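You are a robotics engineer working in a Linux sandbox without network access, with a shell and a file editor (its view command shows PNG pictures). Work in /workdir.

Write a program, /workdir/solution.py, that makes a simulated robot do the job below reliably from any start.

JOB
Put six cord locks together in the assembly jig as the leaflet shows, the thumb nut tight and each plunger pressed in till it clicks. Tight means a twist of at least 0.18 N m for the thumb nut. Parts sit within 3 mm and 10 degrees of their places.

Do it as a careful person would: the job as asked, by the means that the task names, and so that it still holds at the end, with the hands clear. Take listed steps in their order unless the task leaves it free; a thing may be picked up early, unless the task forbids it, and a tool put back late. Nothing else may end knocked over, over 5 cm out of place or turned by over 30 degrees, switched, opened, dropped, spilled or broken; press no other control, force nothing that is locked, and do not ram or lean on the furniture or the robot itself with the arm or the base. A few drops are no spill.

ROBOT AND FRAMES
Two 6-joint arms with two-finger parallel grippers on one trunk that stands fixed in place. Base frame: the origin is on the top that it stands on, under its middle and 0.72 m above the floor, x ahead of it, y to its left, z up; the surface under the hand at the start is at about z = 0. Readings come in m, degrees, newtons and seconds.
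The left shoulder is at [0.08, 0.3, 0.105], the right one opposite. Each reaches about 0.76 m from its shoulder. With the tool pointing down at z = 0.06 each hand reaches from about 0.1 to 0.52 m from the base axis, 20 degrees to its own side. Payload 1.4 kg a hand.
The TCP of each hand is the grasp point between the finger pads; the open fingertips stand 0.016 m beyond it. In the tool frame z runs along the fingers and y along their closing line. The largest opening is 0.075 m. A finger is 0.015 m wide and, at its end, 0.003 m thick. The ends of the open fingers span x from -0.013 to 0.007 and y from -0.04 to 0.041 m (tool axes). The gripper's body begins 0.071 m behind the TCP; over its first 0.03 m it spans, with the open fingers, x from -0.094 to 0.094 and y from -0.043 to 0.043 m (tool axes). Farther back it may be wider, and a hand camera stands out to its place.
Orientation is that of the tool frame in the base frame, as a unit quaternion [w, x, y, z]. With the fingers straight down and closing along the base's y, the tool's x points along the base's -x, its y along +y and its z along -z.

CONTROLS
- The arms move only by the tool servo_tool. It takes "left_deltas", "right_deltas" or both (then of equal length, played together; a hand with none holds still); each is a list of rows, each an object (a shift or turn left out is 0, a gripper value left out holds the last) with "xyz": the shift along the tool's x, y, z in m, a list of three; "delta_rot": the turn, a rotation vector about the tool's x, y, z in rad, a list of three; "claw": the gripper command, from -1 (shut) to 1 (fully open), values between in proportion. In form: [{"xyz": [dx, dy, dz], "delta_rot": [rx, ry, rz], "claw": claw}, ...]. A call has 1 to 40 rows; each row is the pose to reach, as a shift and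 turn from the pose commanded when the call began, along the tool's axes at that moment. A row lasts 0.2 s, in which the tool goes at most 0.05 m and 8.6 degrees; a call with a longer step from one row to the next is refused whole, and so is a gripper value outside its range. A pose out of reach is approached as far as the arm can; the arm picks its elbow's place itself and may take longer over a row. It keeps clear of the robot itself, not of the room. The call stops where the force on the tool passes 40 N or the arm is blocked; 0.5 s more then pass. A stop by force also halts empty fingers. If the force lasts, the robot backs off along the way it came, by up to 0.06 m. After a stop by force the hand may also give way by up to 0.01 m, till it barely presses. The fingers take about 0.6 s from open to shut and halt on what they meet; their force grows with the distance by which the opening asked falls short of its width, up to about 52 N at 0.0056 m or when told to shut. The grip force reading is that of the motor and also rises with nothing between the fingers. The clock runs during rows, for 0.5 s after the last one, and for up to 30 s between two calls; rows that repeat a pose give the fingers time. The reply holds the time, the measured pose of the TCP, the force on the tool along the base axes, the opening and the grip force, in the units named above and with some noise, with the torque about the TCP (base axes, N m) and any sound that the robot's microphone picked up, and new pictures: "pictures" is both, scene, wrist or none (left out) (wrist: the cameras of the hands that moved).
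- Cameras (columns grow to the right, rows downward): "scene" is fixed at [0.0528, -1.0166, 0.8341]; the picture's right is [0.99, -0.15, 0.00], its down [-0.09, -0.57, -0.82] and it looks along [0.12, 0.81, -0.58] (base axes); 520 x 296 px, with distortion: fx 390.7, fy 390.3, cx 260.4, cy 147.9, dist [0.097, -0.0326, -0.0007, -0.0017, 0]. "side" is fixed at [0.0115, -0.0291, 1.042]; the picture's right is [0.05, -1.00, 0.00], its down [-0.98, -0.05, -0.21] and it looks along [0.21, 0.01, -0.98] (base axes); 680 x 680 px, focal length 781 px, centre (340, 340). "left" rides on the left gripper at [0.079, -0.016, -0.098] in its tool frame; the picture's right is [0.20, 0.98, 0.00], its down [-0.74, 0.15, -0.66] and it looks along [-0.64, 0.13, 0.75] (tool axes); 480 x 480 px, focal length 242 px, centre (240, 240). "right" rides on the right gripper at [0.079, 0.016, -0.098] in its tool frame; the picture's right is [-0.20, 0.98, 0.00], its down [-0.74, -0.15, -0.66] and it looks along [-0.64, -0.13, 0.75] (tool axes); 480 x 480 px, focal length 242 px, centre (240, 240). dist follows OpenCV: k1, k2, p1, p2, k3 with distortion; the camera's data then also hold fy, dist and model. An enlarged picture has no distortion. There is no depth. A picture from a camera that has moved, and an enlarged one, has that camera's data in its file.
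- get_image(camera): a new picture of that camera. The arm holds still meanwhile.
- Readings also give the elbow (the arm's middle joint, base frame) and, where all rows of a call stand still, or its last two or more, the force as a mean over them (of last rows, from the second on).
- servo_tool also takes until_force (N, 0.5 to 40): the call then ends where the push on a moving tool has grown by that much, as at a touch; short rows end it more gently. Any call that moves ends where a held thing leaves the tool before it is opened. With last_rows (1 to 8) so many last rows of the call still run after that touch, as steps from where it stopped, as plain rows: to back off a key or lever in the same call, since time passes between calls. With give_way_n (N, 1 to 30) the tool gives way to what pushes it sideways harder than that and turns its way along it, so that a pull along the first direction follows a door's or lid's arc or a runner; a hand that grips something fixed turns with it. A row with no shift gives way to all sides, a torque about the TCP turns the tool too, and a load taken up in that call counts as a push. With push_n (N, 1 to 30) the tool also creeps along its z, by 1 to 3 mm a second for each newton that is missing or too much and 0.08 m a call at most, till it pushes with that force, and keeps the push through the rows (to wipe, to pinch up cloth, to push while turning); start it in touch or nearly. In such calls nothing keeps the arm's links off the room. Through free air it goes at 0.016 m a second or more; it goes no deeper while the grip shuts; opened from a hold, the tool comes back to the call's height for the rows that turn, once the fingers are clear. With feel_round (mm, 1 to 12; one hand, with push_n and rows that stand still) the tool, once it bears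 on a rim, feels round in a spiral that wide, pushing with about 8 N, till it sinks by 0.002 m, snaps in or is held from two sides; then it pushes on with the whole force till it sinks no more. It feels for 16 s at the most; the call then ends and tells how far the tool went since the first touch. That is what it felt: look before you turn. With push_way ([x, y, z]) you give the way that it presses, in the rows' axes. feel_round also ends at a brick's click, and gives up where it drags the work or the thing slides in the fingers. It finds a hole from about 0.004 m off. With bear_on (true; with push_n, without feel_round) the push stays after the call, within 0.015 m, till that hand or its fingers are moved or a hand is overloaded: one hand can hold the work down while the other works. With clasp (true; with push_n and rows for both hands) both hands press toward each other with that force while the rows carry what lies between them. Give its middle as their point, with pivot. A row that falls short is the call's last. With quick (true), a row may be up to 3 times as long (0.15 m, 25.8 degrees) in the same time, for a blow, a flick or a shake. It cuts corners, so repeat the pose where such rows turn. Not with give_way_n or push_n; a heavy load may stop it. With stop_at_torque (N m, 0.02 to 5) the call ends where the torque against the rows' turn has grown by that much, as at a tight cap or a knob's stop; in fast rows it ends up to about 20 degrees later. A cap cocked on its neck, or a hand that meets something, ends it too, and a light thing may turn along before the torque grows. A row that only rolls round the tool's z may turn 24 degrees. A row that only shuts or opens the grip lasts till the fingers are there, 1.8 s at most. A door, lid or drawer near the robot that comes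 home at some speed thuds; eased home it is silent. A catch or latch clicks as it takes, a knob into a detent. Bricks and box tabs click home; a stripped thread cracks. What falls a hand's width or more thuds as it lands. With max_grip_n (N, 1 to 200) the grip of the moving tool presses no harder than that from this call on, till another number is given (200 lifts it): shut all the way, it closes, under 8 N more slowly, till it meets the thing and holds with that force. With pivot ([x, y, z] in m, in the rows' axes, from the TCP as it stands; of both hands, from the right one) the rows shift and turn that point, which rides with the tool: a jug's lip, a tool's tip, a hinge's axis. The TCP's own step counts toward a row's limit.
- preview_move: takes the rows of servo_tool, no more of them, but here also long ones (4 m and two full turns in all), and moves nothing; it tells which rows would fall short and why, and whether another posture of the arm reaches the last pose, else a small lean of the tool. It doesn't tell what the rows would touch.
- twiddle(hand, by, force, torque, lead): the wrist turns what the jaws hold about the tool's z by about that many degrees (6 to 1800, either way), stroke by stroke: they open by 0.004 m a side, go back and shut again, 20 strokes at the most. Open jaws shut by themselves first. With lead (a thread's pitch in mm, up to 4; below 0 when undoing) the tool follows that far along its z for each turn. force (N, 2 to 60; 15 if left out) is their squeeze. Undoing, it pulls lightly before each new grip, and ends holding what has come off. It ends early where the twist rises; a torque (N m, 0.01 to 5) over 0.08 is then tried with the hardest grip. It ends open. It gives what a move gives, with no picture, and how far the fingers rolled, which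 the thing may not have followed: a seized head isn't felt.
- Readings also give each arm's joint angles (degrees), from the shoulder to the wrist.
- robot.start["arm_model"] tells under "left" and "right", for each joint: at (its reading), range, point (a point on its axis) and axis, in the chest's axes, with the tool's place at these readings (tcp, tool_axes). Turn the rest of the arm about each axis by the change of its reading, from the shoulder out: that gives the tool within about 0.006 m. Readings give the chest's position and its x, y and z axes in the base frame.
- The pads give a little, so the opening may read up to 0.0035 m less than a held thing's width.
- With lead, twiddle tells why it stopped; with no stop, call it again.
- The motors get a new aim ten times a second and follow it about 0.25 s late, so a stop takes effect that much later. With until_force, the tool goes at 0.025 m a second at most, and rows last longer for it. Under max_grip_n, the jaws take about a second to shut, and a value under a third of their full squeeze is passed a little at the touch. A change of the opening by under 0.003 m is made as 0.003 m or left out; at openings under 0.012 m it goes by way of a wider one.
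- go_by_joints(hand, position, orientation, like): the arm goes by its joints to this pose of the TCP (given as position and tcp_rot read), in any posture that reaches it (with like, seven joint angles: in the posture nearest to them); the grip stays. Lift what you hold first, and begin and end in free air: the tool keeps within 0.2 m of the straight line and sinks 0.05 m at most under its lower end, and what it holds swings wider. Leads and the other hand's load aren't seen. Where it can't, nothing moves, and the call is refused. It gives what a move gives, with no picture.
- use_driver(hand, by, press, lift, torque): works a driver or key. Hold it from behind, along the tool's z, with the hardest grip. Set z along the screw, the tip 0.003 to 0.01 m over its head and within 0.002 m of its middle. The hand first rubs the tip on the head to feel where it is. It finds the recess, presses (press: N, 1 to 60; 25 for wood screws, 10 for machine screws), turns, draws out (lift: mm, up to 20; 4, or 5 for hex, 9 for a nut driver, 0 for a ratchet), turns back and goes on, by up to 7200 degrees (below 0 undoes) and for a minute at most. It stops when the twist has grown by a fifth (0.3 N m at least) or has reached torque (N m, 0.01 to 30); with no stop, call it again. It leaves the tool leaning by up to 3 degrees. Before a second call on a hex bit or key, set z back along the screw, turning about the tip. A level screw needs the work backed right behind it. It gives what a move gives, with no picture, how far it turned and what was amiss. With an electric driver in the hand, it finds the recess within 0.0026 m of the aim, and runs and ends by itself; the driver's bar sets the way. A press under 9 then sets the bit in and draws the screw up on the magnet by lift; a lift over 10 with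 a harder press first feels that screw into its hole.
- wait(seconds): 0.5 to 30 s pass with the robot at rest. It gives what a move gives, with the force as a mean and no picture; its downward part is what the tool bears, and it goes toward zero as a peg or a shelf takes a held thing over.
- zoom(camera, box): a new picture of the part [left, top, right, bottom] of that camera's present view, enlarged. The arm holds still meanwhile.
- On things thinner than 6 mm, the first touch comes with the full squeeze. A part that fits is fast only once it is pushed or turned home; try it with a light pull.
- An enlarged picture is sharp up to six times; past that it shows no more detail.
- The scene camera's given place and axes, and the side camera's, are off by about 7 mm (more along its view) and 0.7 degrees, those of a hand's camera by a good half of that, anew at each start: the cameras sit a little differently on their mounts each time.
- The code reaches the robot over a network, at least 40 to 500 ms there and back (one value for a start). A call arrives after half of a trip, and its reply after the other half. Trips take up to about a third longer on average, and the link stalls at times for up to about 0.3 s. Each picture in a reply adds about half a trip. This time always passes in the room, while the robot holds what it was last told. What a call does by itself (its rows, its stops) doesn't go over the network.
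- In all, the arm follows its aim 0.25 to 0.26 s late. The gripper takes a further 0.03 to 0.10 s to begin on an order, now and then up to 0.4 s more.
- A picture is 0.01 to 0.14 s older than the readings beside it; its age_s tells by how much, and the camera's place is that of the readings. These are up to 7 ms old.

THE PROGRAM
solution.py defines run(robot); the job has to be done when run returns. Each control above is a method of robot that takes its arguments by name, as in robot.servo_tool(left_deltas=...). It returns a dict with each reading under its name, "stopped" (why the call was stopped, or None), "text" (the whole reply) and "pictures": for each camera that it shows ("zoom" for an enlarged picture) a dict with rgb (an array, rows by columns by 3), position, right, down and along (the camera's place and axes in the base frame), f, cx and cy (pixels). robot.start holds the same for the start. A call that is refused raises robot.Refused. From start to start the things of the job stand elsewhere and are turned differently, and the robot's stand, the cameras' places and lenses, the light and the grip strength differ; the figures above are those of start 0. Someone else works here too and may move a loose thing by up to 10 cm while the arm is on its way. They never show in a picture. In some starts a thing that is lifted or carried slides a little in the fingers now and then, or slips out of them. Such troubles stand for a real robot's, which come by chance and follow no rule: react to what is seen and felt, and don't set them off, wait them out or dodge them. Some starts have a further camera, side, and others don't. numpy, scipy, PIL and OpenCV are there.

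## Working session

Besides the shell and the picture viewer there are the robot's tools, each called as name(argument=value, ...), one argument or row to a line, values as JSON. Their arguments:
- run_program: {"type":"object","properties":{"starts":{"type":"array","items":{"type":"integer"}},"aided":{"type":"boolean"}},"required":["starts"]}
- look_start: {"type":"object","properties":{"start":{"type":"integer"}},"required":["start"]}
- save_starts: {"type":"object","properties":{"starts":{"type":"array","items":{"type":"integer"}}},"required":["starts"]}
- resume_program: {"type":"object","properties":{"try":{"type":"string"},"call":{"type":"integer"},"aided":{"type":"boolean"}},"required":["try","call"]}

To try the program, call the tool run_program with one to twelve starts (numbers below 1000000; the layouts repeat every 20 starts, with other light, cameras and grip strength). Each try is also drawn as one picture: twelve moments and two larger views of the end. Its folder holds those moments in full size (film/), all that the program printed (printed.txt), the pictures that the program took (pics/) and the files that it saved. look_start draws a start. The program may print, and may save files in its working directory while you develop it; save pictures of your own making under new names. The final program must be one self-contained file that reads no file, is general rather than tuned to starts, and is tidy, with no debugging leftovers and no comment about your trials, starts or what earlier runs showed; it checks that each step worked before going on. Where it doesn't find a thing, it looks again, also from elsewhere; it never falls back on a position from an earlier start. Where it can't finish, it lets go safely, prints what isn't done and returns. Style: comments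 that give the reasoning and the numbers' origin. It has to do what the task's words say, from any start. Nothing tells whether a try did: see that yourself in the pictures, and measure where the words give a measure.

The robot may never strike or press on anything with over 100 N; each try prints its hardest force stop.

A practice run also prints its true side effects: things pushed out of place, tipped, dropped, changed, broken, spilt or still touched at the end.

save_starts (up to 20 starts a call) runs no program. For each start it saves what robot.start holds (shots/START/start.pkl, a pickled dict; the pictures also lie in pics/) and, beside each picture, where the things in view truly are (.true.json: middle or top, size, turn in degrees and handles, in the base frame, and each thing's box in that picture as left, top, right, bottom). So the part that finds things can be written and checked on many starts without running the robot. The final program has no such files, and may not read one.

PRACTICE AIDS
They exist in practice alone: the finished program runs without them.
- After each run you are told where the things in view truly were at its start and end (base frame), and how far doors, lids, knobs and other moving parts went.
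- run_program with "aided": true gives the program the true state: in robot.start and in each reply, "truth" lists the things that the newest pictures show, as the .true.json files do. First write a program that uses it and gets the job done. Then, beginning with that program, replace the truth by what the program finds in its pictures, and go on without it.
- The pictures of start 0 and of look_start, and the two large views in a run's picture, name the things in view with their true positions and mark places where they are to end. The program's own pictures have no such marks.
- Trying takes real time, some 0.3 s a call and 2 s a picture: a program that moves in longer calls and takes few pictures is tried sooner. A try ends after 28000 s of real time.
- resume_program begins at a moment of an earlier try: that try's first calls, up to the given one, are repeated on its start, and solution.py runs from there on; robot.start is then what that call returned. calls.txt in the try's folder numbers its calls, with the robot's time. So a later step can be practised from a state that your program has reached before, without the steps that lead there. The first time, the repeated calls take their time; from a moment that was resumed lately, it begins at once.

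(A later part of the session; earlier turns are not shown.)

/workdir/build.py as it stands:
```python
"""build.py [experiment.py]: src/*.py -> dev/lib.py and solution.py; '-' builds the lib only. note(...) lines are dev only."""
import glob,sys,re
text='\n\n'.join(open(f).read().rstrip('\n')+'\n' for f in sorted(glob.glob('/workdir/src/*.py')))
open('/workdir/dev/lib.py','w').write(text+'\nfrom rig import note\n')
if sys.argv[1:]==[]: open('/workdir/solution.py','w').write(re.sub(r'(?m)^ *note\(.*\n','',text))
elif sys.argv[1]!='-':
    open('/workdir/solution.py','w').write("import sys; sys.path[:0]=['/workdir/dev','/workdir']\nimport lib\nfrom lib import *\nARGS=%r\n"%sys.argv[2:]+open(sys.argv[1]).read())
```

run_program(
  starts=[5040,5042,5045,5048,5061,5063,5066,5087,5089,5090,5111,5112],
)

```text
start 5040: the program ran to its end; ended at 3095 s after 1657 calls; force stops 1, the hardest at 41 N; side effects: none; picture: runs/056_start5040/film.png
truly, at the start (base frame, m): keeper bar middle [0.39, 0.098, 0.006], turned -90.0 degrees; cord lock ball middle [0.442, 0.092, 0.01], turned -42.0 degrees; small spring middle [0.445, 0.021, 0.005], turned -56.0 degrees; cord lock ball middle [0.205, 0.182, 0.01], turned 73.0 degrees; small spring middle [0.33, 0.102, 0.01], turned -83.0 degrees; cord lock ball middle [0.233, 0.309, 0.01], turned 35.0 degrees; small spring middle [0.467, -0.262, 0.005], turned -94.0 degrees; cord lock ball middle [0.191, 0.134, 0.009], turned 77.0 degrees; small spring middle [0.154, 0.041, 0.005], turned -142.0 degrees; cord lock ball middle [0.337, -0.031, 0.01], turned -153.0 degrees; small spring middle [0.172, -0.201, 0.005], turned -19.0 degrees; cord lock ball middle [0.394, -0.177, 0.01], turned -115.0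 degrees; small spring middle [0.255, -0.165, 0.005], turned 121.0 degrees; thumb nut middle [0.242, -0.21, 0.008], turned 103.0 degrees; loose plunger middle [0.148, 0.219, 0.006], turned -16.0 degrees; loose plunger middle [0.264, -0.024, 0.006], turned 167.0 degrees
truly, at the end (base frame, m): keeper bar middle [0.301, -0.015, 0.016], turned -97.0 degrees; cord lock ball middle [0.22, -0.101, 0.019], turned -90.0 degrees; small spring middle [0.445, 0.021, 0.005], turned -56.0 degrees; cord lock ball middle [0.22, 0.014, 0.019], turned 89.0 degrees; small spring middle [0.33, 0.103, 0.01], turned -83.0 degrees; cord lock ball middle [0.22, 0.077, 0.019], turned -90.0 degrees; small spring middle [0.467, -0.262, 0.005], turned -94.0 degrees; cord lock ball middle [0.22, 0.045, 0.019], turned 89.0 degrees; small spring middle [0.154, 0.041, 0.005], turned -142.0 degrees; cord lock ball middle [0.22, -0.068, 0.019], turned -90.0 degrees; small spring middle [0.172, -0.201, 0.005], turned -19.0 degrees; cord lock ball middle [0.22, -0.133, 0.019], turned -89.0 degrees; small spring middle [0.255, -0.165, 0.005], turned 121.0 degrees; thumb nut middle [0.242, -0.21, 0.008], turned 103.0 degrees; loose plunger middle [0.148, 0.219, 0.006], turned -16.0 degrees; loose plunger middle [0.259, -0.033, 0.006], turned -107.0 degrees
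Stopped: a move was refused: 1.2666666666666666 is not a number from -1 to 1. Still to do: fit the keeper bar 0 mm along the jig, fit the thumb nut 0 mm along the jig, fit the spring -105 mm along the jig, fit the spring -73 mm along the jig, fit the spring -41 mm along the jig, fit the spring 41 mm
left 4 real 3353 cpu 166

start 5042: the program ran to its end; ended at 3096 s after 2123 calls; force stops 0; side effects: none; picture: runs/056_start5042/film.png
truly, at the start (base frame, m): keeper bar middle [0.462, 0.114, 0.006], turned -96.0 degrees; cord lock ball middle [0.331, 0.308, 0.01], turned -6.0 degrees; small spring middle [0.499, -0.184, 0.005], turned 24.0 degrees; cord lock ball middle [0.419, 0.317, 0.01], turned -26.0 degrees; cord lock ball middle [0.225, 0.009, 0.01], turned -60.0 degrees; cord lock ball middle [0.312, -0.071, 0.01], turned -101.0 degrees; cord lock ball middle [0.177, 0.234, 0.01], turned -104.0 degrees; small spring middle [0.479, -0.088, 0.005], turned 140.0 degrees; cord lock ball middle [0.22, 0.128, 0.01], turned -86.0 degrees; thumb nut middle [0.129, -0.107, 0.008], turned 111.0 degrees; loose plunger middle [0.335, 0.027, 0.006], turned 1.0 degrees; loose plunger middle [0.259, -0.225, 0.006], turned 145.0 degrees; loose plunger middle [0.127, -0.168, 0.006], turned -128.0 degrees; loose plunger middle [0.212, -0.032, 0.006], turned -7.0 degrees; loose plunger middle [0.459, -0.131, 0.006], turned 45.0 degrees; loose plunger middle [0.162, -0.24, 0.006], turned 1.0 degrees
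truly, at the end (base frame, m): keeper bar middle [0.329, 0.05, 0.022], turned 142.0 degrees; cord lock ball middle [0.271, 0.129, 0.02], turned -119.0 degrees; small spring middle [0.499, -0.184, 0.005], turned 24.0 degrees; cord lock ball middle [0.27, -0.051, 0.019], turned -91.0 degrees; cord lock ball middle [0.27, -0.018, 0.019], turned -90.0 degrees; cord lock ball middle [0.27, -0.083, 0.019], turned 90.0 degrees; cord lock ball middle [0.269, 0.062, 0.02], turned -89.0 degrees; small spring middle [0.479, -0.088, 0.005], turned 140.0 degrees; cord lock ball middle [0.269, 0.095, 0.02], turned -93.0 degrees; thumb nut middle [0.129, -0.107, 0.008], turned 111.0 degrees; loose plunger middle [0.335, 0.027, 0.006], turned 1.0 degrees; loose plunger middle [0.241, -0.171, 0.006], turned -129.0 degrees; loose plunger middle [0.127, -0.168, 0.006], turned -128.0 degrees; loose plunger middle [0.212, -0.032, 0.006], turned -7.0 degrees; loose plunger middle [0.459, -0.131, 0.006], turned 45.0 degrees; loose plunger middle [0.162, -0.24, 0.006], turned 1.0 degrees
Stopped: no ball is to be found. Still to do: fit the ball 73 mm along the jig, fit the keeper bar 0 mm along the jig, fit the thumb nut 0 mm along the jig, fit the spring -105 mm along the jig, fit the spring -73 mm along the jig, fit the spring -41 mm along the jig, fit the spring 41 mm along the 
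left 4 real 3572 cpu 400

start 5045: the program ran to its end; ended at 3470 s after 1848 calls; force stops 0; side effects: none; picture: runs/056_start5045/film.png
truly, at the start (base frame, m): keeper bar middle [0.431, 0.219, 0.006], turned -90.0 degrees; cord lock ball middle [0.199, 0.1, 0.01], turned 65.0 degrees; cord lock ball middle [0.495, 0.066, 0.01], turned 85.0 degrees; cord lock ball middle [0.197, 0.188, 0.01], turned -75.0 degrees; cord lock ball middle [0.493, 0.161, 0.01], turned 41.0 degrees; cord lock ball middle [0.2, 0.282, 0.01], turned 54.0 degrees; cord lock ball middle [0.323, -0.029, 0.01], turned -115.0 degrees; small spring middle [0.493, -0.083, 0.005], turned 76.0 degrees; thumb nut middle [0.195, 0.047, 0.008], turned 79.0 degrees; loose plunger middle [0.284, 0.26, 0.006], turned -178.0 degrees; loose plunger middle [0.218, -0.22, 0.006], turned 140.0 degrees; loose plunger middle [0.459, -0.127, 0.006], turned 100.0 degrees; loose plunger middle [0.494, -0.19, 0.006], turned -34.0 degrees; loose plunger middle [0.496, -0.143, 0.006], turned 80.0 degrees; loose plunger middle [0.196, -0.049, 0.006], turned -107.0 degrees; sample tube middle [0.377, -0.282, 0.033], turned 47.0 degrees
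truly, at the end (base frame, m): keeper bar middle [0.368, 0.129, 0.017], turned -144.0 degrees; cord lock ball middle [0.27, 0.095, 0.019], turned 90.0 degrees; small spring middle [0.308, 0.186, 0.005], turned -15.0 degrees; cord lock ball middle [0.27, -0.05, 0.019], turned -90.0 degrees; cord lock ball middle [0.27, 0.127, 0.019], turned -89.0 degrees; cord lock ball middle [0.27, -0.083, 0.019], turned -90.0 degrees; cord lock ball middle [0.27, 0.063, 0.019], turned -87.0 degrees; cord lock ball middle [0.27, -0.018, 0.019], turned -91.0 degrees; small spring middle [0.493, -0.083, 0.005], turned 76.0 degrees; thumb nut middle [0.195, 0.047, 0.008], turned 79.0 degrees; loose plunger middle [0.284, 0.26, 0.006], turned -178.0 degrees; loose plunger middle [0.218, -0.22, 0.006], turned 140.0 degrees; loose plunger middle [0.459, -0.127, 0.006], turned 100.0 degrees; loose plunger middle [0.494, -0.19, 0.006], turned -34.0 degrees; loose plunger middle [0.496, -0.143, 0.006], turned 80.0 degrees; loose plunger middle [0.196, -0.049, 0.006], turned -107.0 degrees
Stopped: no ball is to be found. Still to do: fit the ball 41 mm along the jig, fit the keeper bar 0 mm along the jig, fit the thumb nut 0 mm along the jig, fit the spring -105 mm along the jig, fit the spring -73 mm along the jig, fit the spring -41 mm along the jig, fit the spring 41 mm along the 
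left 5 real 3662 cpu 432

start 5048: the program ran to its end; ended at 2796 s after 1799 calls; force stops 0; side effects: none; picture: runs/056_start5048/film.png
truly, at the start (base frame, m): keeper bar middle [0.431, 0.173, 0.006], turned -94.0 degrees; cord lock ball middle [0.288, 0.272, 0.01], turned 92.0 degrees; small spring middle [0.149, -0.083, 0.005], turned 97.0 degrees; cord lock ball middle [0.491, 0.153, 0.01], turned -6.0 degrees; small spring middle [0.237, 0.05, 0.005], turned -118.0 degrees; cord lock ball middle [0.352, 0.294, 0.01], turned 133.0 degrees; small spring middle [0.48, 0.044, 0.005], turned -123.0 degrees; cord lock ball middle [0.323, -0.101, 0.01], turned 74.0 degrees; small spring middle [0.497, -0.021, 0.005], turned 152.0 degrees; cord lock ball middle [0.186, -0.143, 0.01], turned 135.0 degrees; small spring middle [0.496, -0.174, 0.005], turned -9.0 degrees; cord lock ball middle [0.307, 0.09, 0.01], turned -131.0 degrees; small spring middle [0.379, 0.036, 0.005], turned -39.0 degrees; thumb nut middle [0.109, -0.139, 0.008], turned 117.0 degrees; loose plunger middle [0.298, 0.202, 0.006], turned 172.0 degrees; loose plunger middle [0.453, 0.008, 0.006], turned -166.0 degrees
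truly, at the end (base frame, m): keeper bar middle [0.379, 0.125, 0.022], turned -156.0 degrees; cord lock ball middle [0.27, 0.127, 0.019], turned -90.0 degrees; small spring middle [0.149, -0.083, 0.005], turned 97.0 degrees; cord lock ball middle [0.27, -0.019, 0.019], turned -90.0 degrees; small spring middle [0.237, 0.05, 0.005], turned -118.0 degrees; small spring middle [0.48, 0.044, 0.005], turned -123.0 degrees; cord lock ball middle [0.27, -0.082, 0.019], turned 91.0 degrees; small spring middle [0.497, -0.021, 0.005], turned 152.0 degrees; cord lock ball middle [0.27, -0.051, 0.019], turned -89.0 degrees; small spring middle [0.496, -0.174, 0.005], turned -9.0 degrees; cord lock ball middle [0.27, 0.064, 0.019], turned 90.0 degrees; small spring middle [0.379, 0.036, 0.005], turned -39.0 degrees; thumb nut middle [0.109, -0.139, 0.008], turned 117.0 degrees; loose plunger middle [0.298, 0.202, 0.006], turned 172.0 degrees; loose plunger middle [0.453, 0.008, 0.006], turned -166.0 degrees; loose plunger middle [0.247, -0.168, 0.006], turned -1.0 degrees
Stopped: no ball is to be found. Still to do: fit the ball 73 mm along the jig, fit the keeper bar 0 mm along the jig, fit the thumb nut 0 mm along the jig, fit the spring -105 mm along the jig, fit the spring -73 mm along the jig, fit the spring -41 mm along the jig, fit the spring 41 mm along the 
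left 5 real 3184 cpu 330

start 5061: the program ran to its end; ended at 2820 s after 1960 calls; force stops 0; side effects: none; picture: runs/056_start5061/film.png
truly, at the start (base frame, m): keeper bar middle [0.389, 0.211, 0.006], turned -93.0 degrees; cord lock ball middle [0.259, 0.164, 0.01], turned 113.0 degrees; cord lock ball middle [0.229, 0.436, 0.01], turned -37.0 degrees; cord lock ball middle [0.419, -0.084, 0.01], turned 97.0 degrees; cord lock ball middle [0.201, 0.306, 0.01], turned -63.0 degrees; cord lock ball middle [0.414, 0.012, 0.01], turned -132.0 degrees; small spring middle [0.447, 0.176, 0.005], turned 165.0 degrees; cord lock ball middle [0.409, -0.031, 0.01], turned -67.0 degrees; thumb nut middle [0.232, -0.116, 0.008], turned -80.0 degrees; loose plunger middle [0.317, -0.202, 0.006], turned 110.0 degrees; loose plunger middle [0.44, -0.144, 0.006], turned 19.0 degrees; loose plunger middle [0.129, 0.041, 0.006], turned -63.0 degrees; loose plunger middle [0.306, 0.084, 0.006], turned -178.0 degrees; loose plunger middle [0.449, -0.211, 0.006], turned -87.0 degrees; loose plunger middle [0.152, -0.141, 0.006], turned 11.0 degrees; sample tube middle [0.393, -0.3, 0.033], turned 94.0 degrees
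truly, at the end (base frame, m): keeper bar middle [0.22, 0.072, 0.024], turned 90.0 degrees; cord lock ball middle [0.22, 0.177, 0.019], turned 88.0 degrees; cord lock ball middle [0.22, 0.113, 0.019], turned -91.0 degrees; cord lock ball middle [0.22, 0.031, 0.019], turned 88.0 degrees; cord lock ball middle [0.22, 0.145, 0.019], turned -90.0 degrees; cord lock ball middle [0.22, -0.001, 0.019], turned -90.0 degrees; cord lock ball middle [0.22, -0.033, 0.019], turned 91.0 degrees; thumb nut middle [0.22, 0.072, 0.038], turned 5.0 degrees; loose plunger middle [0.22, -0.001, 0.032], turned -90.0 degrees; loose plunger middle [0.22, 0.145, 0.032], turned -90.0 degrees; loose plunger middle [0.22, 0.113, 0.032], turned -90.0 degrees; loose plunger middle [0.22, 0.177, 0.032], turned -92.0 degrees; loose plunger middle [0.22, 0.031, 0.032], turned -92.0 degrees; loose plunger middle [0.22, -0.033, 0.032], turned 90.0 degrees; sample tube middle [0.261, -0.301, 0.033], turned 0.0 degrees; sample tube middle [0.327, -0.301, 0.033], turned -125.0 degrees
All six cord locks are put together.
left 0 real 3277 cpu 206

start 5063: the program ran to its end; ended at 3552 s after 2406 calls; force stops 0; side effects: none; picture: runs/056_start5063/film.png
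truly, at the start (base frame, m): keeper bar middle [0.44, 0.148, 0.006], turned -90.0 degrees; cord lock ball middle [0.373, 0.017, 0.01], turned -128.0 degrees; small spring middle [0.193, 0.127, 0.005], turned 90.0 degrees; cord lock ball middle [0.499, 0.163, 0.01], turned 68.0 degrees; cord lock ball middle [0.324, -0.055, 0.01], turned -90.0 degrees; small spring middle [0.185, 0.176, 0.005], turned 45.0 degrees; cord lock ball middle [0.384, 0.343, 0.01], turned -12.0 degrees; small spring middle [0.316, 0.039, 0.005], turned 45.0 degrees; cord lock ball middle [0.312, 0.079, 0.01], turned -140.0 degrees; small spring middle [0.187, -0.039, 0.005], turned -83.0 degrees; cord lock ball middle [0.231, 0.099, 0.01], turned 46.0 degrees; small spring middle [0.466, -0.178, 0.005], turned -130.0 degrees; thumb nut middle [0.134, -0.199, 0.008], turned 28.0 degrees; loose plunger middle [0.173, 0.027, 0.006], turned -79.0 degrees; loose plunger middle [0.49, -0.096, 0.006], turned 90.0 degrees; loose plunger middle [0.218, -0.082, 0.006], turned 154.0 degrees
truly, at the end (base frame, m): keeper bar middle [0.27, 0.023, 0.024], turned 90.0 degrees; cord lock ball middle [0.27, -0.082, 0.019], turned 91.0 degrees; small spring middle [0.27, 0.129, 0.016], turned 136.0 degrees; cord lock ball middle [0.27, -0.018, 0.019], turned 89.0 degrees; cord lock ball middle [0.27, -0.05, 0.019], turned -90.0 degrees; small spring middle [0.27, 0.095, 0.016], turned -22.0 degrees; cord lock ball middle [0.27, 0.096, 0.019], turned -92.0 degrees; small spring middle [0.27, -0.051, 0.016], turned 93.0 degrees; cord lock ball middle [0.27, 0.064, 0.019], turned 91.0 degrees; small spring middle [0.27, -0.083, 0.016], turned -63.0 degrees; cord lock ball middle [0.27, 0.128, 0.019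], turned 91.0 degrees; thumb nut middle [0.27, 0.023, 0.038], turned -65.0 degrees; loose plunger middle [0.271, 0.092, 0.034], turned 87.0 degrees; loose plunger middle [0.49, -0.096, 0.006], turned 90.0 degrees; loose plunger middle [0.256, 0.316, 0.011], turned 124.0 degrees; loose plunger middle [0.27, 0.128, 0.032], turned -89.0 degrees
ABORT SystemError('time cap')
left 0 real 4000 cpu 237

start 5066: the program ran to its end; ended at 1910 s after 1265 calls; force stops 0; side effects: none; picture: runs/056_start5066/film.png
truly, at the start (base frame, m): keeper bar middle [0.465, 0.068, 0.006], turned -87.0 degrees; cord lock ball middle [0.196, 0.295, 0.01], turned 89.0 degrees; small spring middle [0.518, -0.144, 0.005], turned -97.0 degrees; cord lock ball middle [0.355, 0.436, 0.01], turned 101.0 degrees; small spring middle [0.417, 0.196, 0.005], turned 83.0 degrees; cord lock ball middle [0.422, 0.369, 0.01], turned -98.0 degrees; small spring middle [0.348, 0.11, 0.005], turned 12.0 degrees; cord lock ball middle [0.457, 0.29, 0.01], turned 85.0 degrees; small spring middle [0.409, 0.138, 0.005], turned 174.0 degrees; cord lock ball middle [0.471, 0.247, 0.01], turned 130.0 degrees; small spring middle [0.203, 0.037, 0.005], turned 50.0 degrees; cord lock ball middle [0.432, -0.129, 0.01], turned -89.0 degrees; small spring middle [0.195, 0.003, 0.005], turned -122.0 degrees; thumb nut middle [0.154, -0.046, 0.008], turned -67.0 degrees; loose plunger middle [0.174, 0.156, 0.006], turned -90.0 degrees; loose plunger middle [0.168, -0.106, 0.006], turned 41.0 degrees
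truly, at the end (base frame, m): keeper bar middle [0.27, 0.122, 0.024], turned -90.0 degrees; cord lock ball middle [0.27, 0.195, 0.019], turned 90.0 degrees; small spring middle [0.27, 0.082, 0.016], turned -136.0 degrees; cord lock ball middle [0.27, 0.227, 0.019], turned 90.0 degrees; cord lock ball middle [0.27, 0.049, 0.019], turned 89.0 degrees; small spring middle [0.27, 0.228, 0.016], turned 45.0 degrees; cord lock ball middle [0.27, 0.081, 0.019], turned 89.0 degrees; small spring middle [0.271, 0.194, 0.016], turned 37.0 degrees; cord lock ball middle [0.27, 0.163, 0.019], turned 90.0 degrees; small spring middle [0.27, 0.016, 0.016], turned -169.0 degrees; cord lock ball middle [0.27, 0.017, 0.019], turned -90.0 degrees; small spring middle [0.271, 0.05, 0.016], turned -46.0 degrees; thumb nut middle [0.27, 0.122, 0.038], turned -106.0 degrees; loose plunger middle [0.27, 0.163, 0.032], turned 90.0 degrees; loose plunger middle [0.27, 0.017, 0.032], turned -90.0 degrees; loose plunger middle [0.27, 0.049, 0.032], turned -91.0 degrees
All six cord locks are put together.
left 0 real 2255 cpu 119

start 5087: the program ran to its end; ended at 2183 s after 1565 calls; force stops 0; side effects: none; picture: runs/056_start5087/film.png
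truly, at the start (base frame, m): keeper bar middle [0.44, 0.148, 0.006], turned -90.0 degrees; cord lock ball middle [0.311, 0.053, 0.01], turned 68.0 degrees; small spring middle [0.32, -0.113, 0.005], turned -120.0 degrees; cord lock ball middle [0.343, 0.38, 0.01], turned -151.0 degrees; small spring middle [0.136, -0.073, 0.005], turned 29.0 degrees; cord lock ball middle [0.474, -0.021, 0.01], turned -96.0 degrees; small spring middle [0.443, -0.215, 0.005], turned 127.0 degrees; cord lock ball middle [0.225, 0.29, 0.01], turned -93.0 degrees; cord lock ball middle [0.218, 0.03, 0.01], turned 176.0 degrees; cord lock ball middle [0.455, -0.113, 0.01], turned -152.0 degrees; small spring middle [0.503, -0.12, 0.005], turned 31.0 degrees; thumb nut middle [0.13, 0.049, 0.008], turned 103.0 degrees; loose plunger middle [0.195, -0.101, 0.006], turned -30.0 degrees; loose plunger middle [0.206, -0.026, 0.006], turned 119.0 degrees; loose plunger middle [0.498, 0.084, 0.006], turned 54.0 degrees; loose plunger middle [0.155, -0.214, 0.006], turned -148.0 degrees
truly, at the end (base frame, m): keeper bar middle [0.27, 0.022, 0.024], turned -90.0 degrees; cord lock ball middle [0.27, 0.095, 0.019], turned -91.0 degrees; small spring middle [0.27, -0.052, 0.016], turned -122.0 degrees; cord lock ball middle [0.27, -0.051, 0.019], turned 89.0 degrees; small spring middle [0.27, -0.082, 0.016], turned 105.0 degrees; cord lock ball middle [0.27, -0.018, 0.019], turned -91.0 degrees; cord lock ball middle [0.27, 0.127, 0.019], turned 91.0 degrees; cord lock ball middle [0.27, 0.063, 0.019], turned 91.0 degrees; cord lock ball middle [0.27, -0.082, 0.019], turned -88.0 degrees; thumb nut middle [0.27, 0.022, 0.038], turned 28.0 degrees; loose plunger middle [0.27, -0.051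, 0.032], turned -91.0 degrees; loose plunger middle [0.27, 0.095, 0.032], turned 87.0 degrees; loose plunger middle [0.27, 0.127, 0.032], turned -89.0 degrees; loose plunger middle [0.27, -0.082, 0.032], turned -89.0 degrees; loose plunger middle [0.27, 0.063, 0.032], turned 91.0 degrees; loose plunger middle [0.27, -0.018, 0.032], turned 88.0 degrees
All six cord locks are put together.
left 0 real 2528 cpu 159

start 5089: the program ran to its end; ended at 2391 s after 1522 calls; force stops 0; side effects: none; picture: runs/056_start5089/film.png
truly, at the start (base frame, m): keeper bar middle [0.44, 0.248, 0.006], turned -90.0 degrees; cord lock ball middle [0.196, 0.238, 0.01], turned -35.0 degrees; small spring middle [0.32, 0.239, 0.005], turned 78.0 degrees; cord lock ball middle [0.194, 0.315, 0.01], turned 47.0 degrees; cord lock ball middle [0.24, 0.382, 0.01], turned -103.0 degrees; small spring middle [0.439, -0.128, 0.005], turned 19.0 degrees; cord lock ball middle [0.398, 0.152, 0.01], turned 90.0 degrees; cord lock ball middle [0.222, -0.119, 0.01], turned -174.0 degrees; cord lock ball middle [0.493, 0.204, 0.01], turned -42.0 degrees; thumb nut middle [0.456, 0.041, 0.008], turned 157.0 degrees; loose plunger middle [0.397, 0.241, 0.006], turned 51.0 degrees; loose plunger middle [0.329, 0.136, 0.006], turned 27.0 degrees; loose plunger middle [0.304, -0.001, 0.006], turned 82.0 degrees; loose plunger middle [0.22, -0.005, 0.006], turned -53.0 degrees; loose plunger middle [0.32, 0.175, 0.006], turned 117.0 degrees; loose plunger middle [0.513, -0.134, 0.006], turned -179.0 degrees
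truly, at the end (base frame, m): keeper bar middle [0.27, 0.123, 0.024], turned 90.0 degrees; cord lock ball middle [0.27, 0.227, 0.019], turned -90.0 degrees; cord lock ball middle [0.27, 0.196, 0.019], turned -91.0 degrees; cord lock ball middle [0.27, 0.082, 0.019], turned 91.0 degrees; cord lock ball middle [0.27, 0.164, 0.019], turned 90.0 degrees; cord lock ball middle [0.27, 0.017, 0.019], turned -94.0 degrees; cord lock ball middle [0.27, 0.05, 0.019], turned -90.0 degrees; thumb nut middle [0.27, 0.123, 0.038], turned -10.0 degrees; loose plunger middle [0.27, 0.017, 0.032], turned 89.0 degrees; loose plunger middle [0.27, 0.227, 0.032], turned -90.0 degrees; loose plunger middle [0.27, 0.196, 0.032], turned -92.0 degrees; loose plunger middle [0.27, 0.05, 0.032], turned -88.0 degrees; loose plunger middle [0.27, 0.164, 0.032], turned 90.0 degrees; loose plunger middle [0.27, 0.082, 0.032], turned -89.0 degrees; sample tube middle [0.245, -0.251, 0.033], turned -31.0 degrees; sample tube middle [0.311, -0.251, 0.033], turned 0.0 degrees
All six cord locks are put together.
left 0 real 2739 cpu 148

start 5090: the program ran to its end; ended at 2759 s after 1963 calls; force stops 0; side effects: none; picture: runs/056_start5090/film.png
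truly, at the start (base frame, m): keeper bar middle [0.483, 0.28, 0.006], turned 90.0 degrees; cord lock ball middle [0.147, 0.147, 0.01], turned 175.0 degrees; cord lock ball middle [0.493, 0.095, 0.01], turned -173.0 degrees; small spring middle [0.492, 0.026, 0.005], turned -46.0 degrees; cord lock ball middle [0.31, 0.187, 0.01], turned 127.0 degrees; small spring middle [0.327, 0.073, 0.005], turned 17.0 degrees; cord lock ball middle [0.429, 0.181, 0.01], turned -73.0 degrees; small spring middle [0.503, -0.098, 0.005], turned 23.0 degrees; cord lock ball middle [0.291, 0.281, 0.01], turned 91.0 degrees; small spring middle [0.43, 0.112, 0.005], turned 134.0 degrees; cord lock ball middle [0.173, -0.064, 0.01], turned 175.0 degrees; thumb nut middle [0.196, 0.104, 0.008], turned -138.0 degrees; loose plunger middle [0.429, 0.277, 0.006], turned -114.0 degrees; loose plunger middle [0.49, -0.14, 0.006], turned -155.0 degrees; loose plunger middle [0.143, 0.033, 0.006], turned -133.0 degrees; loose plunger middle [0.256, -0.131, 0.006], turned -156.0 degrees
truly, at the end (base frame, m): keeper bar middle [0.27, 0.072, 0.024], turned -90.0 degrees; cord lock ball middle [0.27, 0.113, 0.019], turned 90.0 degrees; cord lock ball middle [0.27, -0.001, 0.019], turned 89.0 degrees; small spring middle [0.27, -0.002, 0.016], turned 14.0 degrees; cord lock ball middle [0.27, 0.145, 0.019], turned 91.0 degrees; small spring middle [0.27, 0.031, 0.016], turned -131.0 degrees; cord lock ball middle [0.27, 0.031, 0.019], turned -90.0 degrees; small spring middle [0.269, 0.147, 0.016], turned 106.0 degrees; cord lock ball middle [0.27, 0.177, 0.019], turned -89.0 degrees; small spring middle [0.27, 0.112, 0.016], turned -178.0 degrees; cord lock ball middle [0.27, -0.033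, 0.019], turned -91.0 degrees; thumb nut middle [0.27, 0.073, 0.038], turned 87.0 degrees; loose plunger middle [0.27, 0.177, 0.032], turned -89.0 degrees; loose plunger middle [0.27, -0.001, 0.032], turned -91.0 degrees; loose plunger middle [0.27, -0.033, 0.032], turned -92.0 degrees; loose plunger middle [0.148, -0.068, 0.006], turned 48.0 degrees
ABORT SystemError('time cap')
left 0 real 3217 cpu 200

start 5111: the program ran to its end; ended at 3267 s after 1741 calls; force stops 0; side effects: none; picture: runs/056_start5111/film.png
truly, at the start (base frame, m): keeper bar middle [0.44, 0.148, 0.006], turned -90.0 degrees; cord lock ball middle [0.307, 0.104, 0.01], turned 173.0 degrees; small spring middle [0.496, 0.088, 0.005], turned -96.0 degrees; cord lock ball middle [0.499, 0.267, 0.01], turned 146.0 degrees; small spring middle [0.37, 0.138, 0.01], turned -22.0 degrees; cord lock ball middle [0.328, 0.053, 0.01], turned -110.0 degrees; small spring middle [0.487, -0.171, 0.005], turned 123.0 degrees; cord lock ball middle [0.204, 0.002, 0.01], turned 157.0 degrees; small spring middle [0.498, 0.131, 0.005], turned -155.0 degrees; cord lock ball middle [0.218, 0.213, 0.01], turned 65.0 degrees; small spring middle [0.216, 0.067, 0.005], turned 68.0 degrees; cord lock ball middle [0.259, 0.282, 0.01], turned 72.0 degrees; small spring middle [0.488, 0.003, 0.005], turned -56.0 degrees; thumb nut middle [0.168, -0.086, 0.008], turned 40.0 degrees; loose plunger middle [0.09, 0.011, 0.006], turned 162.0 degrees; loose plunger middle [0.125, -0.092, 0.006], turned -95.0 degrees
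truly, at the end (base frame, m): keeper bar middle [0.44, 0.148, 0.006], turned -90.0 degrees; cord lock ball middle [0.271, -0.019, 0.019], turned -21.0 degrees; small spring middle [0.496, 0.088, 0.005], turned -96.0 degrees; cord lock ball middle [0.499, 0.267, 0.01], turned 146.0 degrees; small spring middle [0.37, 0.138, 0.01], turned -23.0 degrees; cord lock ball middle [0.174, -0.005, 0.011], turned 133.0 degrees; small spring middle [0.487, -0.171, 0.005], turned 123.0 degrees; cord lock ball middle [0.27, 0.064, 0.019], turned -90.0 degrees; small spring middle [0.498, 0.131, 0.005], turned -155.0 degrees; cord lock ball middle [0.357, 0.121, 0.019], turned -33.0 degrees; small spring middle [0.216, 0.067, 0.005], turned 68.0 degrees; cord lock ball middle [0.27, 0.128, 0.019], turned -91.0 degrees; small spring middle [0.488, 0.003, 0.005], turned -56.0 degrees; thumb nut middle [0.168, -0.086, 0.008], turned 40.0 degrees; loose plunger middle [0.09, 0.011, 0.006], turned 162.0 degrees; loose plunger middle [0.125, -0.092, 0.006], turned -95.0 degrees
ABORT SystemError('time cap')
left 1 real 3392 cpu 271

start 5112: the program ran to its end; ended at 3952 s after 2012 calls; force stops 0; side effects: none; picture: runs/056_start5112/film.png
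truly, at the start (base frame, m): keeper bar middle [0.39, 0.098, 0.006], turned -90.0 degrees; cord lock ball middle [0.465, 0.237, 0.01], turned 68.0 degrees; small spring middle [0.252, 0.211, 0.005], turned -81.0 degrees; cord lock ball middle [0.311, 0.264, 0.01], turned -1.0 degrees; small spring middle [0.14, -0.01, 0.005], turned -97.0 degrees; cord lock ball middle [0.071, 0.117, 0.01], turned 143.0 degrees; small spring middle [0.256, 0.066, 0.005], turned -168.0 degrees; cord lock ball middle [0.208, 0.163, 0.01], turned -3.0 degrees; small spring middle [0.24, 0.121, 0.004], turned -90.0 degrees; cord lock ball middle [0.042, -0.121, 0.01], turned 46.0 degrees; small spring middle [0.153, -0.054, 0.005], turned 127.0 degrees; cord lock ball middle [0.263, 0.119, 0.01], turned 94.0 degrees; small spring middle [0.402, -0.095, 0.005], turned -71.0 degrees; thumb nut middle [0.431, -0.266, 0.008], turned -55.0 degrees; loose plunger middle [0.193, -0.26, 0.006], turned -87.0 degrees; loose plunger middle [0.26, -0.004, 0.006], turned 113.0 degrees
truly, at the end (base frame, m): keeper bar middle [0.219, -0.028, 0.024], turned -90.0 degrees; cord lock ball middle [0.22, 0.013, 0.019], turned 90.0 degrees; small spring middle [0.252, 0.211, 0.005], turned -81.0 degrees; small spring middle [0.115, -0.016, 0.005], turned -111.0 degrees; cord lock ball middle [0.22, 0.045, 0.019], turned 88.0 degrees; small spring middle [0.256, 0.066, 0.005], turned -168.0 degrees; cord lock ball middle [0.22, 0.077, 0.019], turned -91.0 degrees; small spring middle [0.24, 0.121, 0.004], turned -90.0 degrees; cord lock ball middle [0.22, -0.069, 0.019], turned 91.0 degrees; small spring middle [0.153, -0.054, 0.005], turned 127.0 degrees; cord lock ball middle [0.22, -0.133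, 0.019], turned 90.0 degrees; small spring middle [0.402, -0.095, 0.005], turned -71.0 degrees; thumb nut middle [0.231, 0.038, 0.038], turned -71.0 degrees; loose plunger middle [0.193, -0.26, 0.006], turned -87.0 degrees; loose plunger middle [0.265, 0.041, 0.006], turned -3.0 degrees; loose plunger middle [0.44, 0.042, 0.006], turned -5.0 degrees
ABORT SystemError('time cap')
left 0 real 4001 cpu 359
```

```bash
cd /workdir && python3 build.py && for r in runs/056*; do echo == $r; grep -E 'TROUBLE|DROP|barfit' $r/log.txt | cut -c1-150 | head -40; done; cat lg
```

```text
== runs/056_start5040
62 barfit [0.59 0.39] [386.8   99.4   11.23] [-0.47  0.08] 0.04
429 DROP keeper bar jig [344.56  68.84  72.09] [127.74  94.16  72.09]
469 barfit [0.5 0.4] [349.71  69.74  17.77] [-14.57  -1.85] -8.70
469 TROUBLE dropped for practice
502 DROP keeper bar jig [236.73 -11.65  68.99] [19.76 13.87 68.99]
542 barfit [0.4 0.3] [302.21 -15.71  20.99] [11.81  1.22] -6.25
542 TROUBLE dropped for practice
645 barfit [0.4  0.31] [302.27 -13.84  21.19] [10.62  1.22] -6.27
645 TROUBLE something is in the way of the right hand
702 barfit [0.41 0.3 ] [301.6 -14.   21. ] [14.01  1.17] -6.41
702 TROUBLE a move was refused: 1.08 is not a number from -1 to 1
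809 barfit [0.4 0.3] [298.8  -13.06  20.52] [10.53  1.58] -7.74
809 TROUBLE the keeper bar doesn't go in
866 barfit [0.4 0.3] [298.12 -12.8   20.54] [13.21  1.5 ] -7.75
866 TROUBLE a move was refused: 1.2933333333333334 is not a number from -1 to 1
922 barfit [0.4  0.31] [298.42 -12.75  20.43] [12.09  1.53] -7.74
922 TROUBLE a move was refused: 1.2666666666666666 is not a number from -1 to 1
979 barfit [0.4 0.3] [298.84 -12.7   20.42] [9.75 1.58] -7.70
979 TROUBLE a move was refused: 1.2666666666666666 is not a number from -1 to 1
1099 barfit [0.41 0.3 ] [298.58 -13.34  20.31] [11.81  1.26] -6.63
1099 TROUBLE the keeper bar doesn't go in
1155 barfit [0.41 0.3 ] [298.45 -13.32  20.51] [11.67  1.3 ] -6.64
1155 TROUBLE a move was refused: 1.1066666666666665 is not a number from -1 to 1
1211 barfit [0.41 0.3 ] [298.62 -12.97  20.42] [11.43  1.4 ] -6.68
1211 TROUBLE a move was refused: 1.1333333333333333 is not a number from -1 to 1
1326 barfit [0.41 0.3 ] [296.8  -15.89  19.77] [10.13  1.48] -7.42
1326 TROUBLE something is in the way of the right hand
1384 barfit [0.41 0.29] [296.74 -15.58  19.79] [11.76  1.45] -7.45
1384 TROUBLE a move was refused: 1.2666666666666666 is not a number from -1 to 1
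1494 barfit [0.41 0.29] [296.04 -15.24  19.93] [11.36  1.46] -7.24
1494 TROUBLE something is in the way of the left hand
1601 barfit [0.41 0.29] [296.94 -14.13  19.97] [11.66  1.53] -7.55
1601 TROUBLE something is in the way of the right hand
1657 barfit [0.41 0.29] [297.28 -14.19  20.06] [10.53  1.49] -7.53
1657 TROUBLE a move was refused: 1.2666666666666666 is not a number from -1 to 1
== runs/056_start5042
62 barfit [0.51 0.34] [455.46 130.59  11.43] [-0.63  0.03] -4.30
324 DROP keeper bar jig [388.55  96.07  67.09] [123.68  59.35  67.09]
365 barfit [0.35 0.4 ] [389.56  90.15  28.99] [-2.66 -7.24] -67.63
370 TROUBLE dropped for practice
410 DROP keeper bar ball tray [322.61  58.1   73.15] [ -33.53 -111.4    73.15]
451 barfit [0.41 0.41] [325.9   63.12  26.87] [-18.12   5.01] 56.00
451 TROUBLE dropped for practice
574 TROUBLE a ball has left its place
1364 TROUBLE no ball is to be found
2121 TROUBLE no ball is to be found
== runs/056_start5045
62 barfit [0.52 0.39] [432.76 214.8   10.98] [-0.49 -0.22] -0.94
376 DROP keeper bar jig [367.01 136.28  72.05] [ 95.95 117.39  72.05]
416 barfit [0.41 0.48] [368.97 126.59  23.25] [ 1.98 -4.92] -54.52
416 TROUBLE dropped for practice
578 TROUBLE a ball has left its place
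1474 TROUBLE no ball is to be found
1846 TROUBLE no ball is to be found
== runs/056_start5048
62 barfit [0.52 0.35] [440.46 159.89  11.31] [-0.24  0.14] -6.03
337 DROP keeper bar jig [383.37 107.76  63.16] [105.37  96.82  63.16]
377 barfit [0.39 0.44] [387.67 114.19  27.59] [-2.45 -6.75] -68.20
377 TROUBLE dropped for practice
466 TROUBLE a ball has left its place
1121 TROUBLE no ball is to be found
1799 TROUBLE no ball is to be found
== runs/056_start5061
62 barfit [0.51 0.35] [372.29 213.32  11.01] [ 1.2 -0.1] -3.06
630 DROP spring jig [232.57 188.15  73.96] [ 29.63 113.1   73.96]
680 TROUBLE dropped for practice
696 DROP spring jig [220.32 -56.9   66.88] [  17.52 -131.95   66.88]
752 TROUBLE dropped for practice
942 DROP spring plunger tray [301.99 -94.59  58.08] [ -8.49 -35.86  58.08]
956 TROUBLE dropped for practice
1161 DROP plunger jig [217.     6.8   63.03] [ 14.16 -68.26  63.03]
1223 TROUBLE dropped for practice
== runs/056_start5063
62 barfit [0.52 0.36] [445.69 139.16  11.12] [-0.22  0.18] -1.39
167 TROUBLE the ball isn't where it was
476 TROUBLE a part has slipped out of the right hand
563 TROUBLE something is in the way of the left hand
593 TROUBLE the thumb nut doesn't go in
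621 TROUBLE the thumb nut doesn't go in
653 TROUBLE the thumb nut doesn't go in
785 DROP spring plunger tray [341.1   -6.87  42.11] [-35.9  106.6   42.11]
799 TROUBLE dropped for practice
853 DROP spring jig [304.76 152.88  67.93] [ 28.93 135.47  67.93]
904 TROUBLE dropped for practice
1005 DROP spring plunger tray [ 360.25 -220.32   55.14] [ -12.01 -106.37   55.14]
1024 TROUBLE dropped for practice
1195 DROP plunger jig [267.02  34.56  59.12] [-6.09 16.31 59.12]
1269 TROUBLE dropped for practice
1470 TROUBLE something is in the way of the left hand
1600 TROUBLE something is in the way of the left hand
1763 TROUBLE something is in the way of the left hand
1826 TROUBLE something is in the way of the left hand
1888 TROUBLE something is in the way of the left hand
1940 TROUBLE something is in the way of the left hand
2101 TROUBLE something is in the way of the left hand
2171 TROUBLE something is in the way of the left hand
2227 TROUBLE something is in the way of the left hand
2292 TROUBLE something is in the way of the left hand
2365 TROUBLE something is in the way of the left hand
== runs/056_start5066
62 barfit [0.52 0.33] [455.77  65.59  10.08] [ 1.79 -0.03] 3.04
372 TROUBLE the thumb nut doesn't go in
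498 DROP spring ball tray [357.79 275.47  37.26] [ 5.   20.01 37.26]
515 TROUBLE dropped for practice
558 DROP spring jig [269.26 213.69  73.36] [ 6.9  92.81 73.36]
575 TROUBLE dropped for practice
611 DROP spring jig [290.28  -7.88  74.9 ] [  29.5  -128.61   74.9 ]
626 TROUBLE dropped for practice
781 DROP plunger ball tray [332.65 214.63  42.05] [-19.59 -41.05  42.05]
794 TROUBLE dropped for practice
== runs/056_start5087
62 barfit [0.55 0.41] [439.88 135.96  11.33] [-0.64  0.21] -1.51
763 DROP plunger jig [238.47 -59.52  61.55] [-26.39 -75.95  61.55]
777 TROUBLE dropped for practice
829 DROP plunger jig [245.8   76.61  64.74] [-22.47  60.33  64.74]
843 TROUBLE dropped for practice
859 TROUBLE the fingers don't have the plunger
898 DROP plunger jig [243.22 -98.26  73.85] [ -20.66 -114.55   73.85]
949 TROUBLE dropped for practice
1064 TROUBLE something is in the way of the left hand
1113 DROP plunger ball tray [331.84  65.72  47.37] [-26.1  -83.13  47.37]
1127 TROUBLE dropped for practice
1406 TROUBLE the right arm can't get there
1415 TROUBLE the left arm can't get there
1424 TROUBLE the right arm can't get there
1438 TROUBLE something is in the way of the right hand
1449 TROUBLE the right arm can't get there
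1462 TROUBLE the left arm can't get there
1501 TROUBLE the plunger hasn't stayed as it was put
== runs/056_start5089
62 barfit [0.58 0.49] [441.24 245.02  11.23] [-1.39  0.1 ] -0.46
778 DROP plunger jig [255.03 216.13  72.86] [-15.98  95.62  72.86]
827 TROUBLE dropped for practice
926 DROP plunger jig [243.62  36.36  74.54] [-26.57 -84.2   74.54]
976 TROUBLE dropped for practice
1009 DROP plunger plunger tray [382.83  58.3   51.69] [ 7.7  68.04 51.69]
1023 TROUBLE dropped for practice
1125 DROP plunger jig [261.79  -1.11  69.06] [  -8.22 -121.59   69.06]
1147 TROUBLE dropped for practice
== runs/056_start5090
62 barfit [0.51 0.45] [477.79 297.04  10.55] [0.47 0.31] 2.86
223 TROUBLE the ball isn't where it was
418 TROUBLE the ball doesn't go in
487 TROUBLE the fingers don't have the ball
986 DROP plunger ball tray [346.95 200.56  38.27] [-11.78 -18.35  38.27]
1000 TROUBLE dropped for practice
1087 DROP plunger jig [265.24 -34.98  59.06] [ -13.49 -114.85   59.06]
1102 TROUBLE dropped for practice
1185 DROP plunger jig [278.31  46.18  62.72] [  3.02 -34.33  62.72]
1237 TROUBLE dropped for practice
1305 TROUBLE something is in the way of the right hand
1342 DROP plunger jig [306.62  -7.72  66.27] [ 29.01 -89.38  66.27]
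1487 TROUBLE dropped for practice
1740 TROUBLE something is in the way of the right hand
1757 TROUBLE something is in the way of the right hand
1774 TROUBLE something is in the way of the right hand
1791 TROUBLE something is in the way of the right hand
1805 TROUBLE something is in the way of the right hand
1822 TROUBLE something is in the way of the right hand
1836 TROUBLE something is in the way of the right hand
1850 TROUBLE something is in the way of the right hand
1869 TROUBLE something is in the way of the right hand
1892 TROUBLE something is in the way of the right hand
1909 TROUBLE something is in the way of the right hand
1923 TROUBLE something is in the way of the right hand
1943 TROUBLE something is in the way of the right hand
1963 TROUBLE something is in the way of the right hand
== runs/056_start5111
62 barfit [0.53 0.39] [421.61 147.25  11.43] [-1.78 -0.17] 0.17
160 DROP ball jig [243.27  -3.77  61.09] [ -8.77 -24.52  61.09]
274 TROUBLE dropped for practice
285 DROP ball jig [226.48 -53.09  62.74] [-25.77 -73.77  62.74]
314 TROUBLE dropped for practice
398 TROUBLE no hand can get at the ball
418 DROP ball jig [281.1  132.01  67.05] [ 29.64 111.09  67.05]
491 TROUBLE dropped for practice
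713 TROUBLE something is in the way of the right hand
1065 TROUBLE something is in the way of the right hand
1158 TROUBLE something is in the way of the right hand
1328 TROUBLE something is in the way of the right hand
1375 TROUBLE something is in the way of the right hand
1415 TROUBLE something is in the way of the right hand
1457 TROUBLE something is in the way of the right hand
1497 TROUBLE something is in the way of the right hand
1542 TROUBLE something is in the way of the right hand
1586 TROUBLE something is in the way of the right hand
1624 TROUBLE something is in the way of the right hand
1661 TROUBLE something is in the way of the right hand
1701 TROUBLE something is in the way of the right hand
1741 TROUBLE something is in the way of the right hand
== runs/056_start5112
62 barfit [0.59 0.38] [391.27 100.81  10.95] [-0.37 -0.04] 0.13
226 DROP ball jig [244.2  -17.04  68.12] [22.37  7.53 68.12]
293 TROUBLE dropped for practice
305 DROP ball jig [196.97  13.55  71.92] [-24.77  38.26  71.92]
368 TROUBLE dropped for practice
507 TROUBLE a part has slipped out of the right hand
686 DROP ball jig [229.64 -97.58  68.11] [  7.58 -72.96  68.11]
711 TROUBLE dropped for practice
966 DROP thumb nut jig [226.3   39.61  67.24] [ 4.63 64.23 67.24]
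1028 TROUBLE dropped for practice
1585 TROUBLE the thumb nut isn't where it was
#!/bin/sh
# lg RUN FROM TO [grep -v pattern]
sed 's/np.float64//;s/array//;s/  */ /g;s/\[ /[/g' /workdir/runs/$1/log.txt | awk -v a=$2 -v b=$3 '$1+0>=a && $1+0<=b' | grep -v "inspect.*None$\| ck " | grep -v "${4:-zzzz}" | cut -c1-${W:-130}
```

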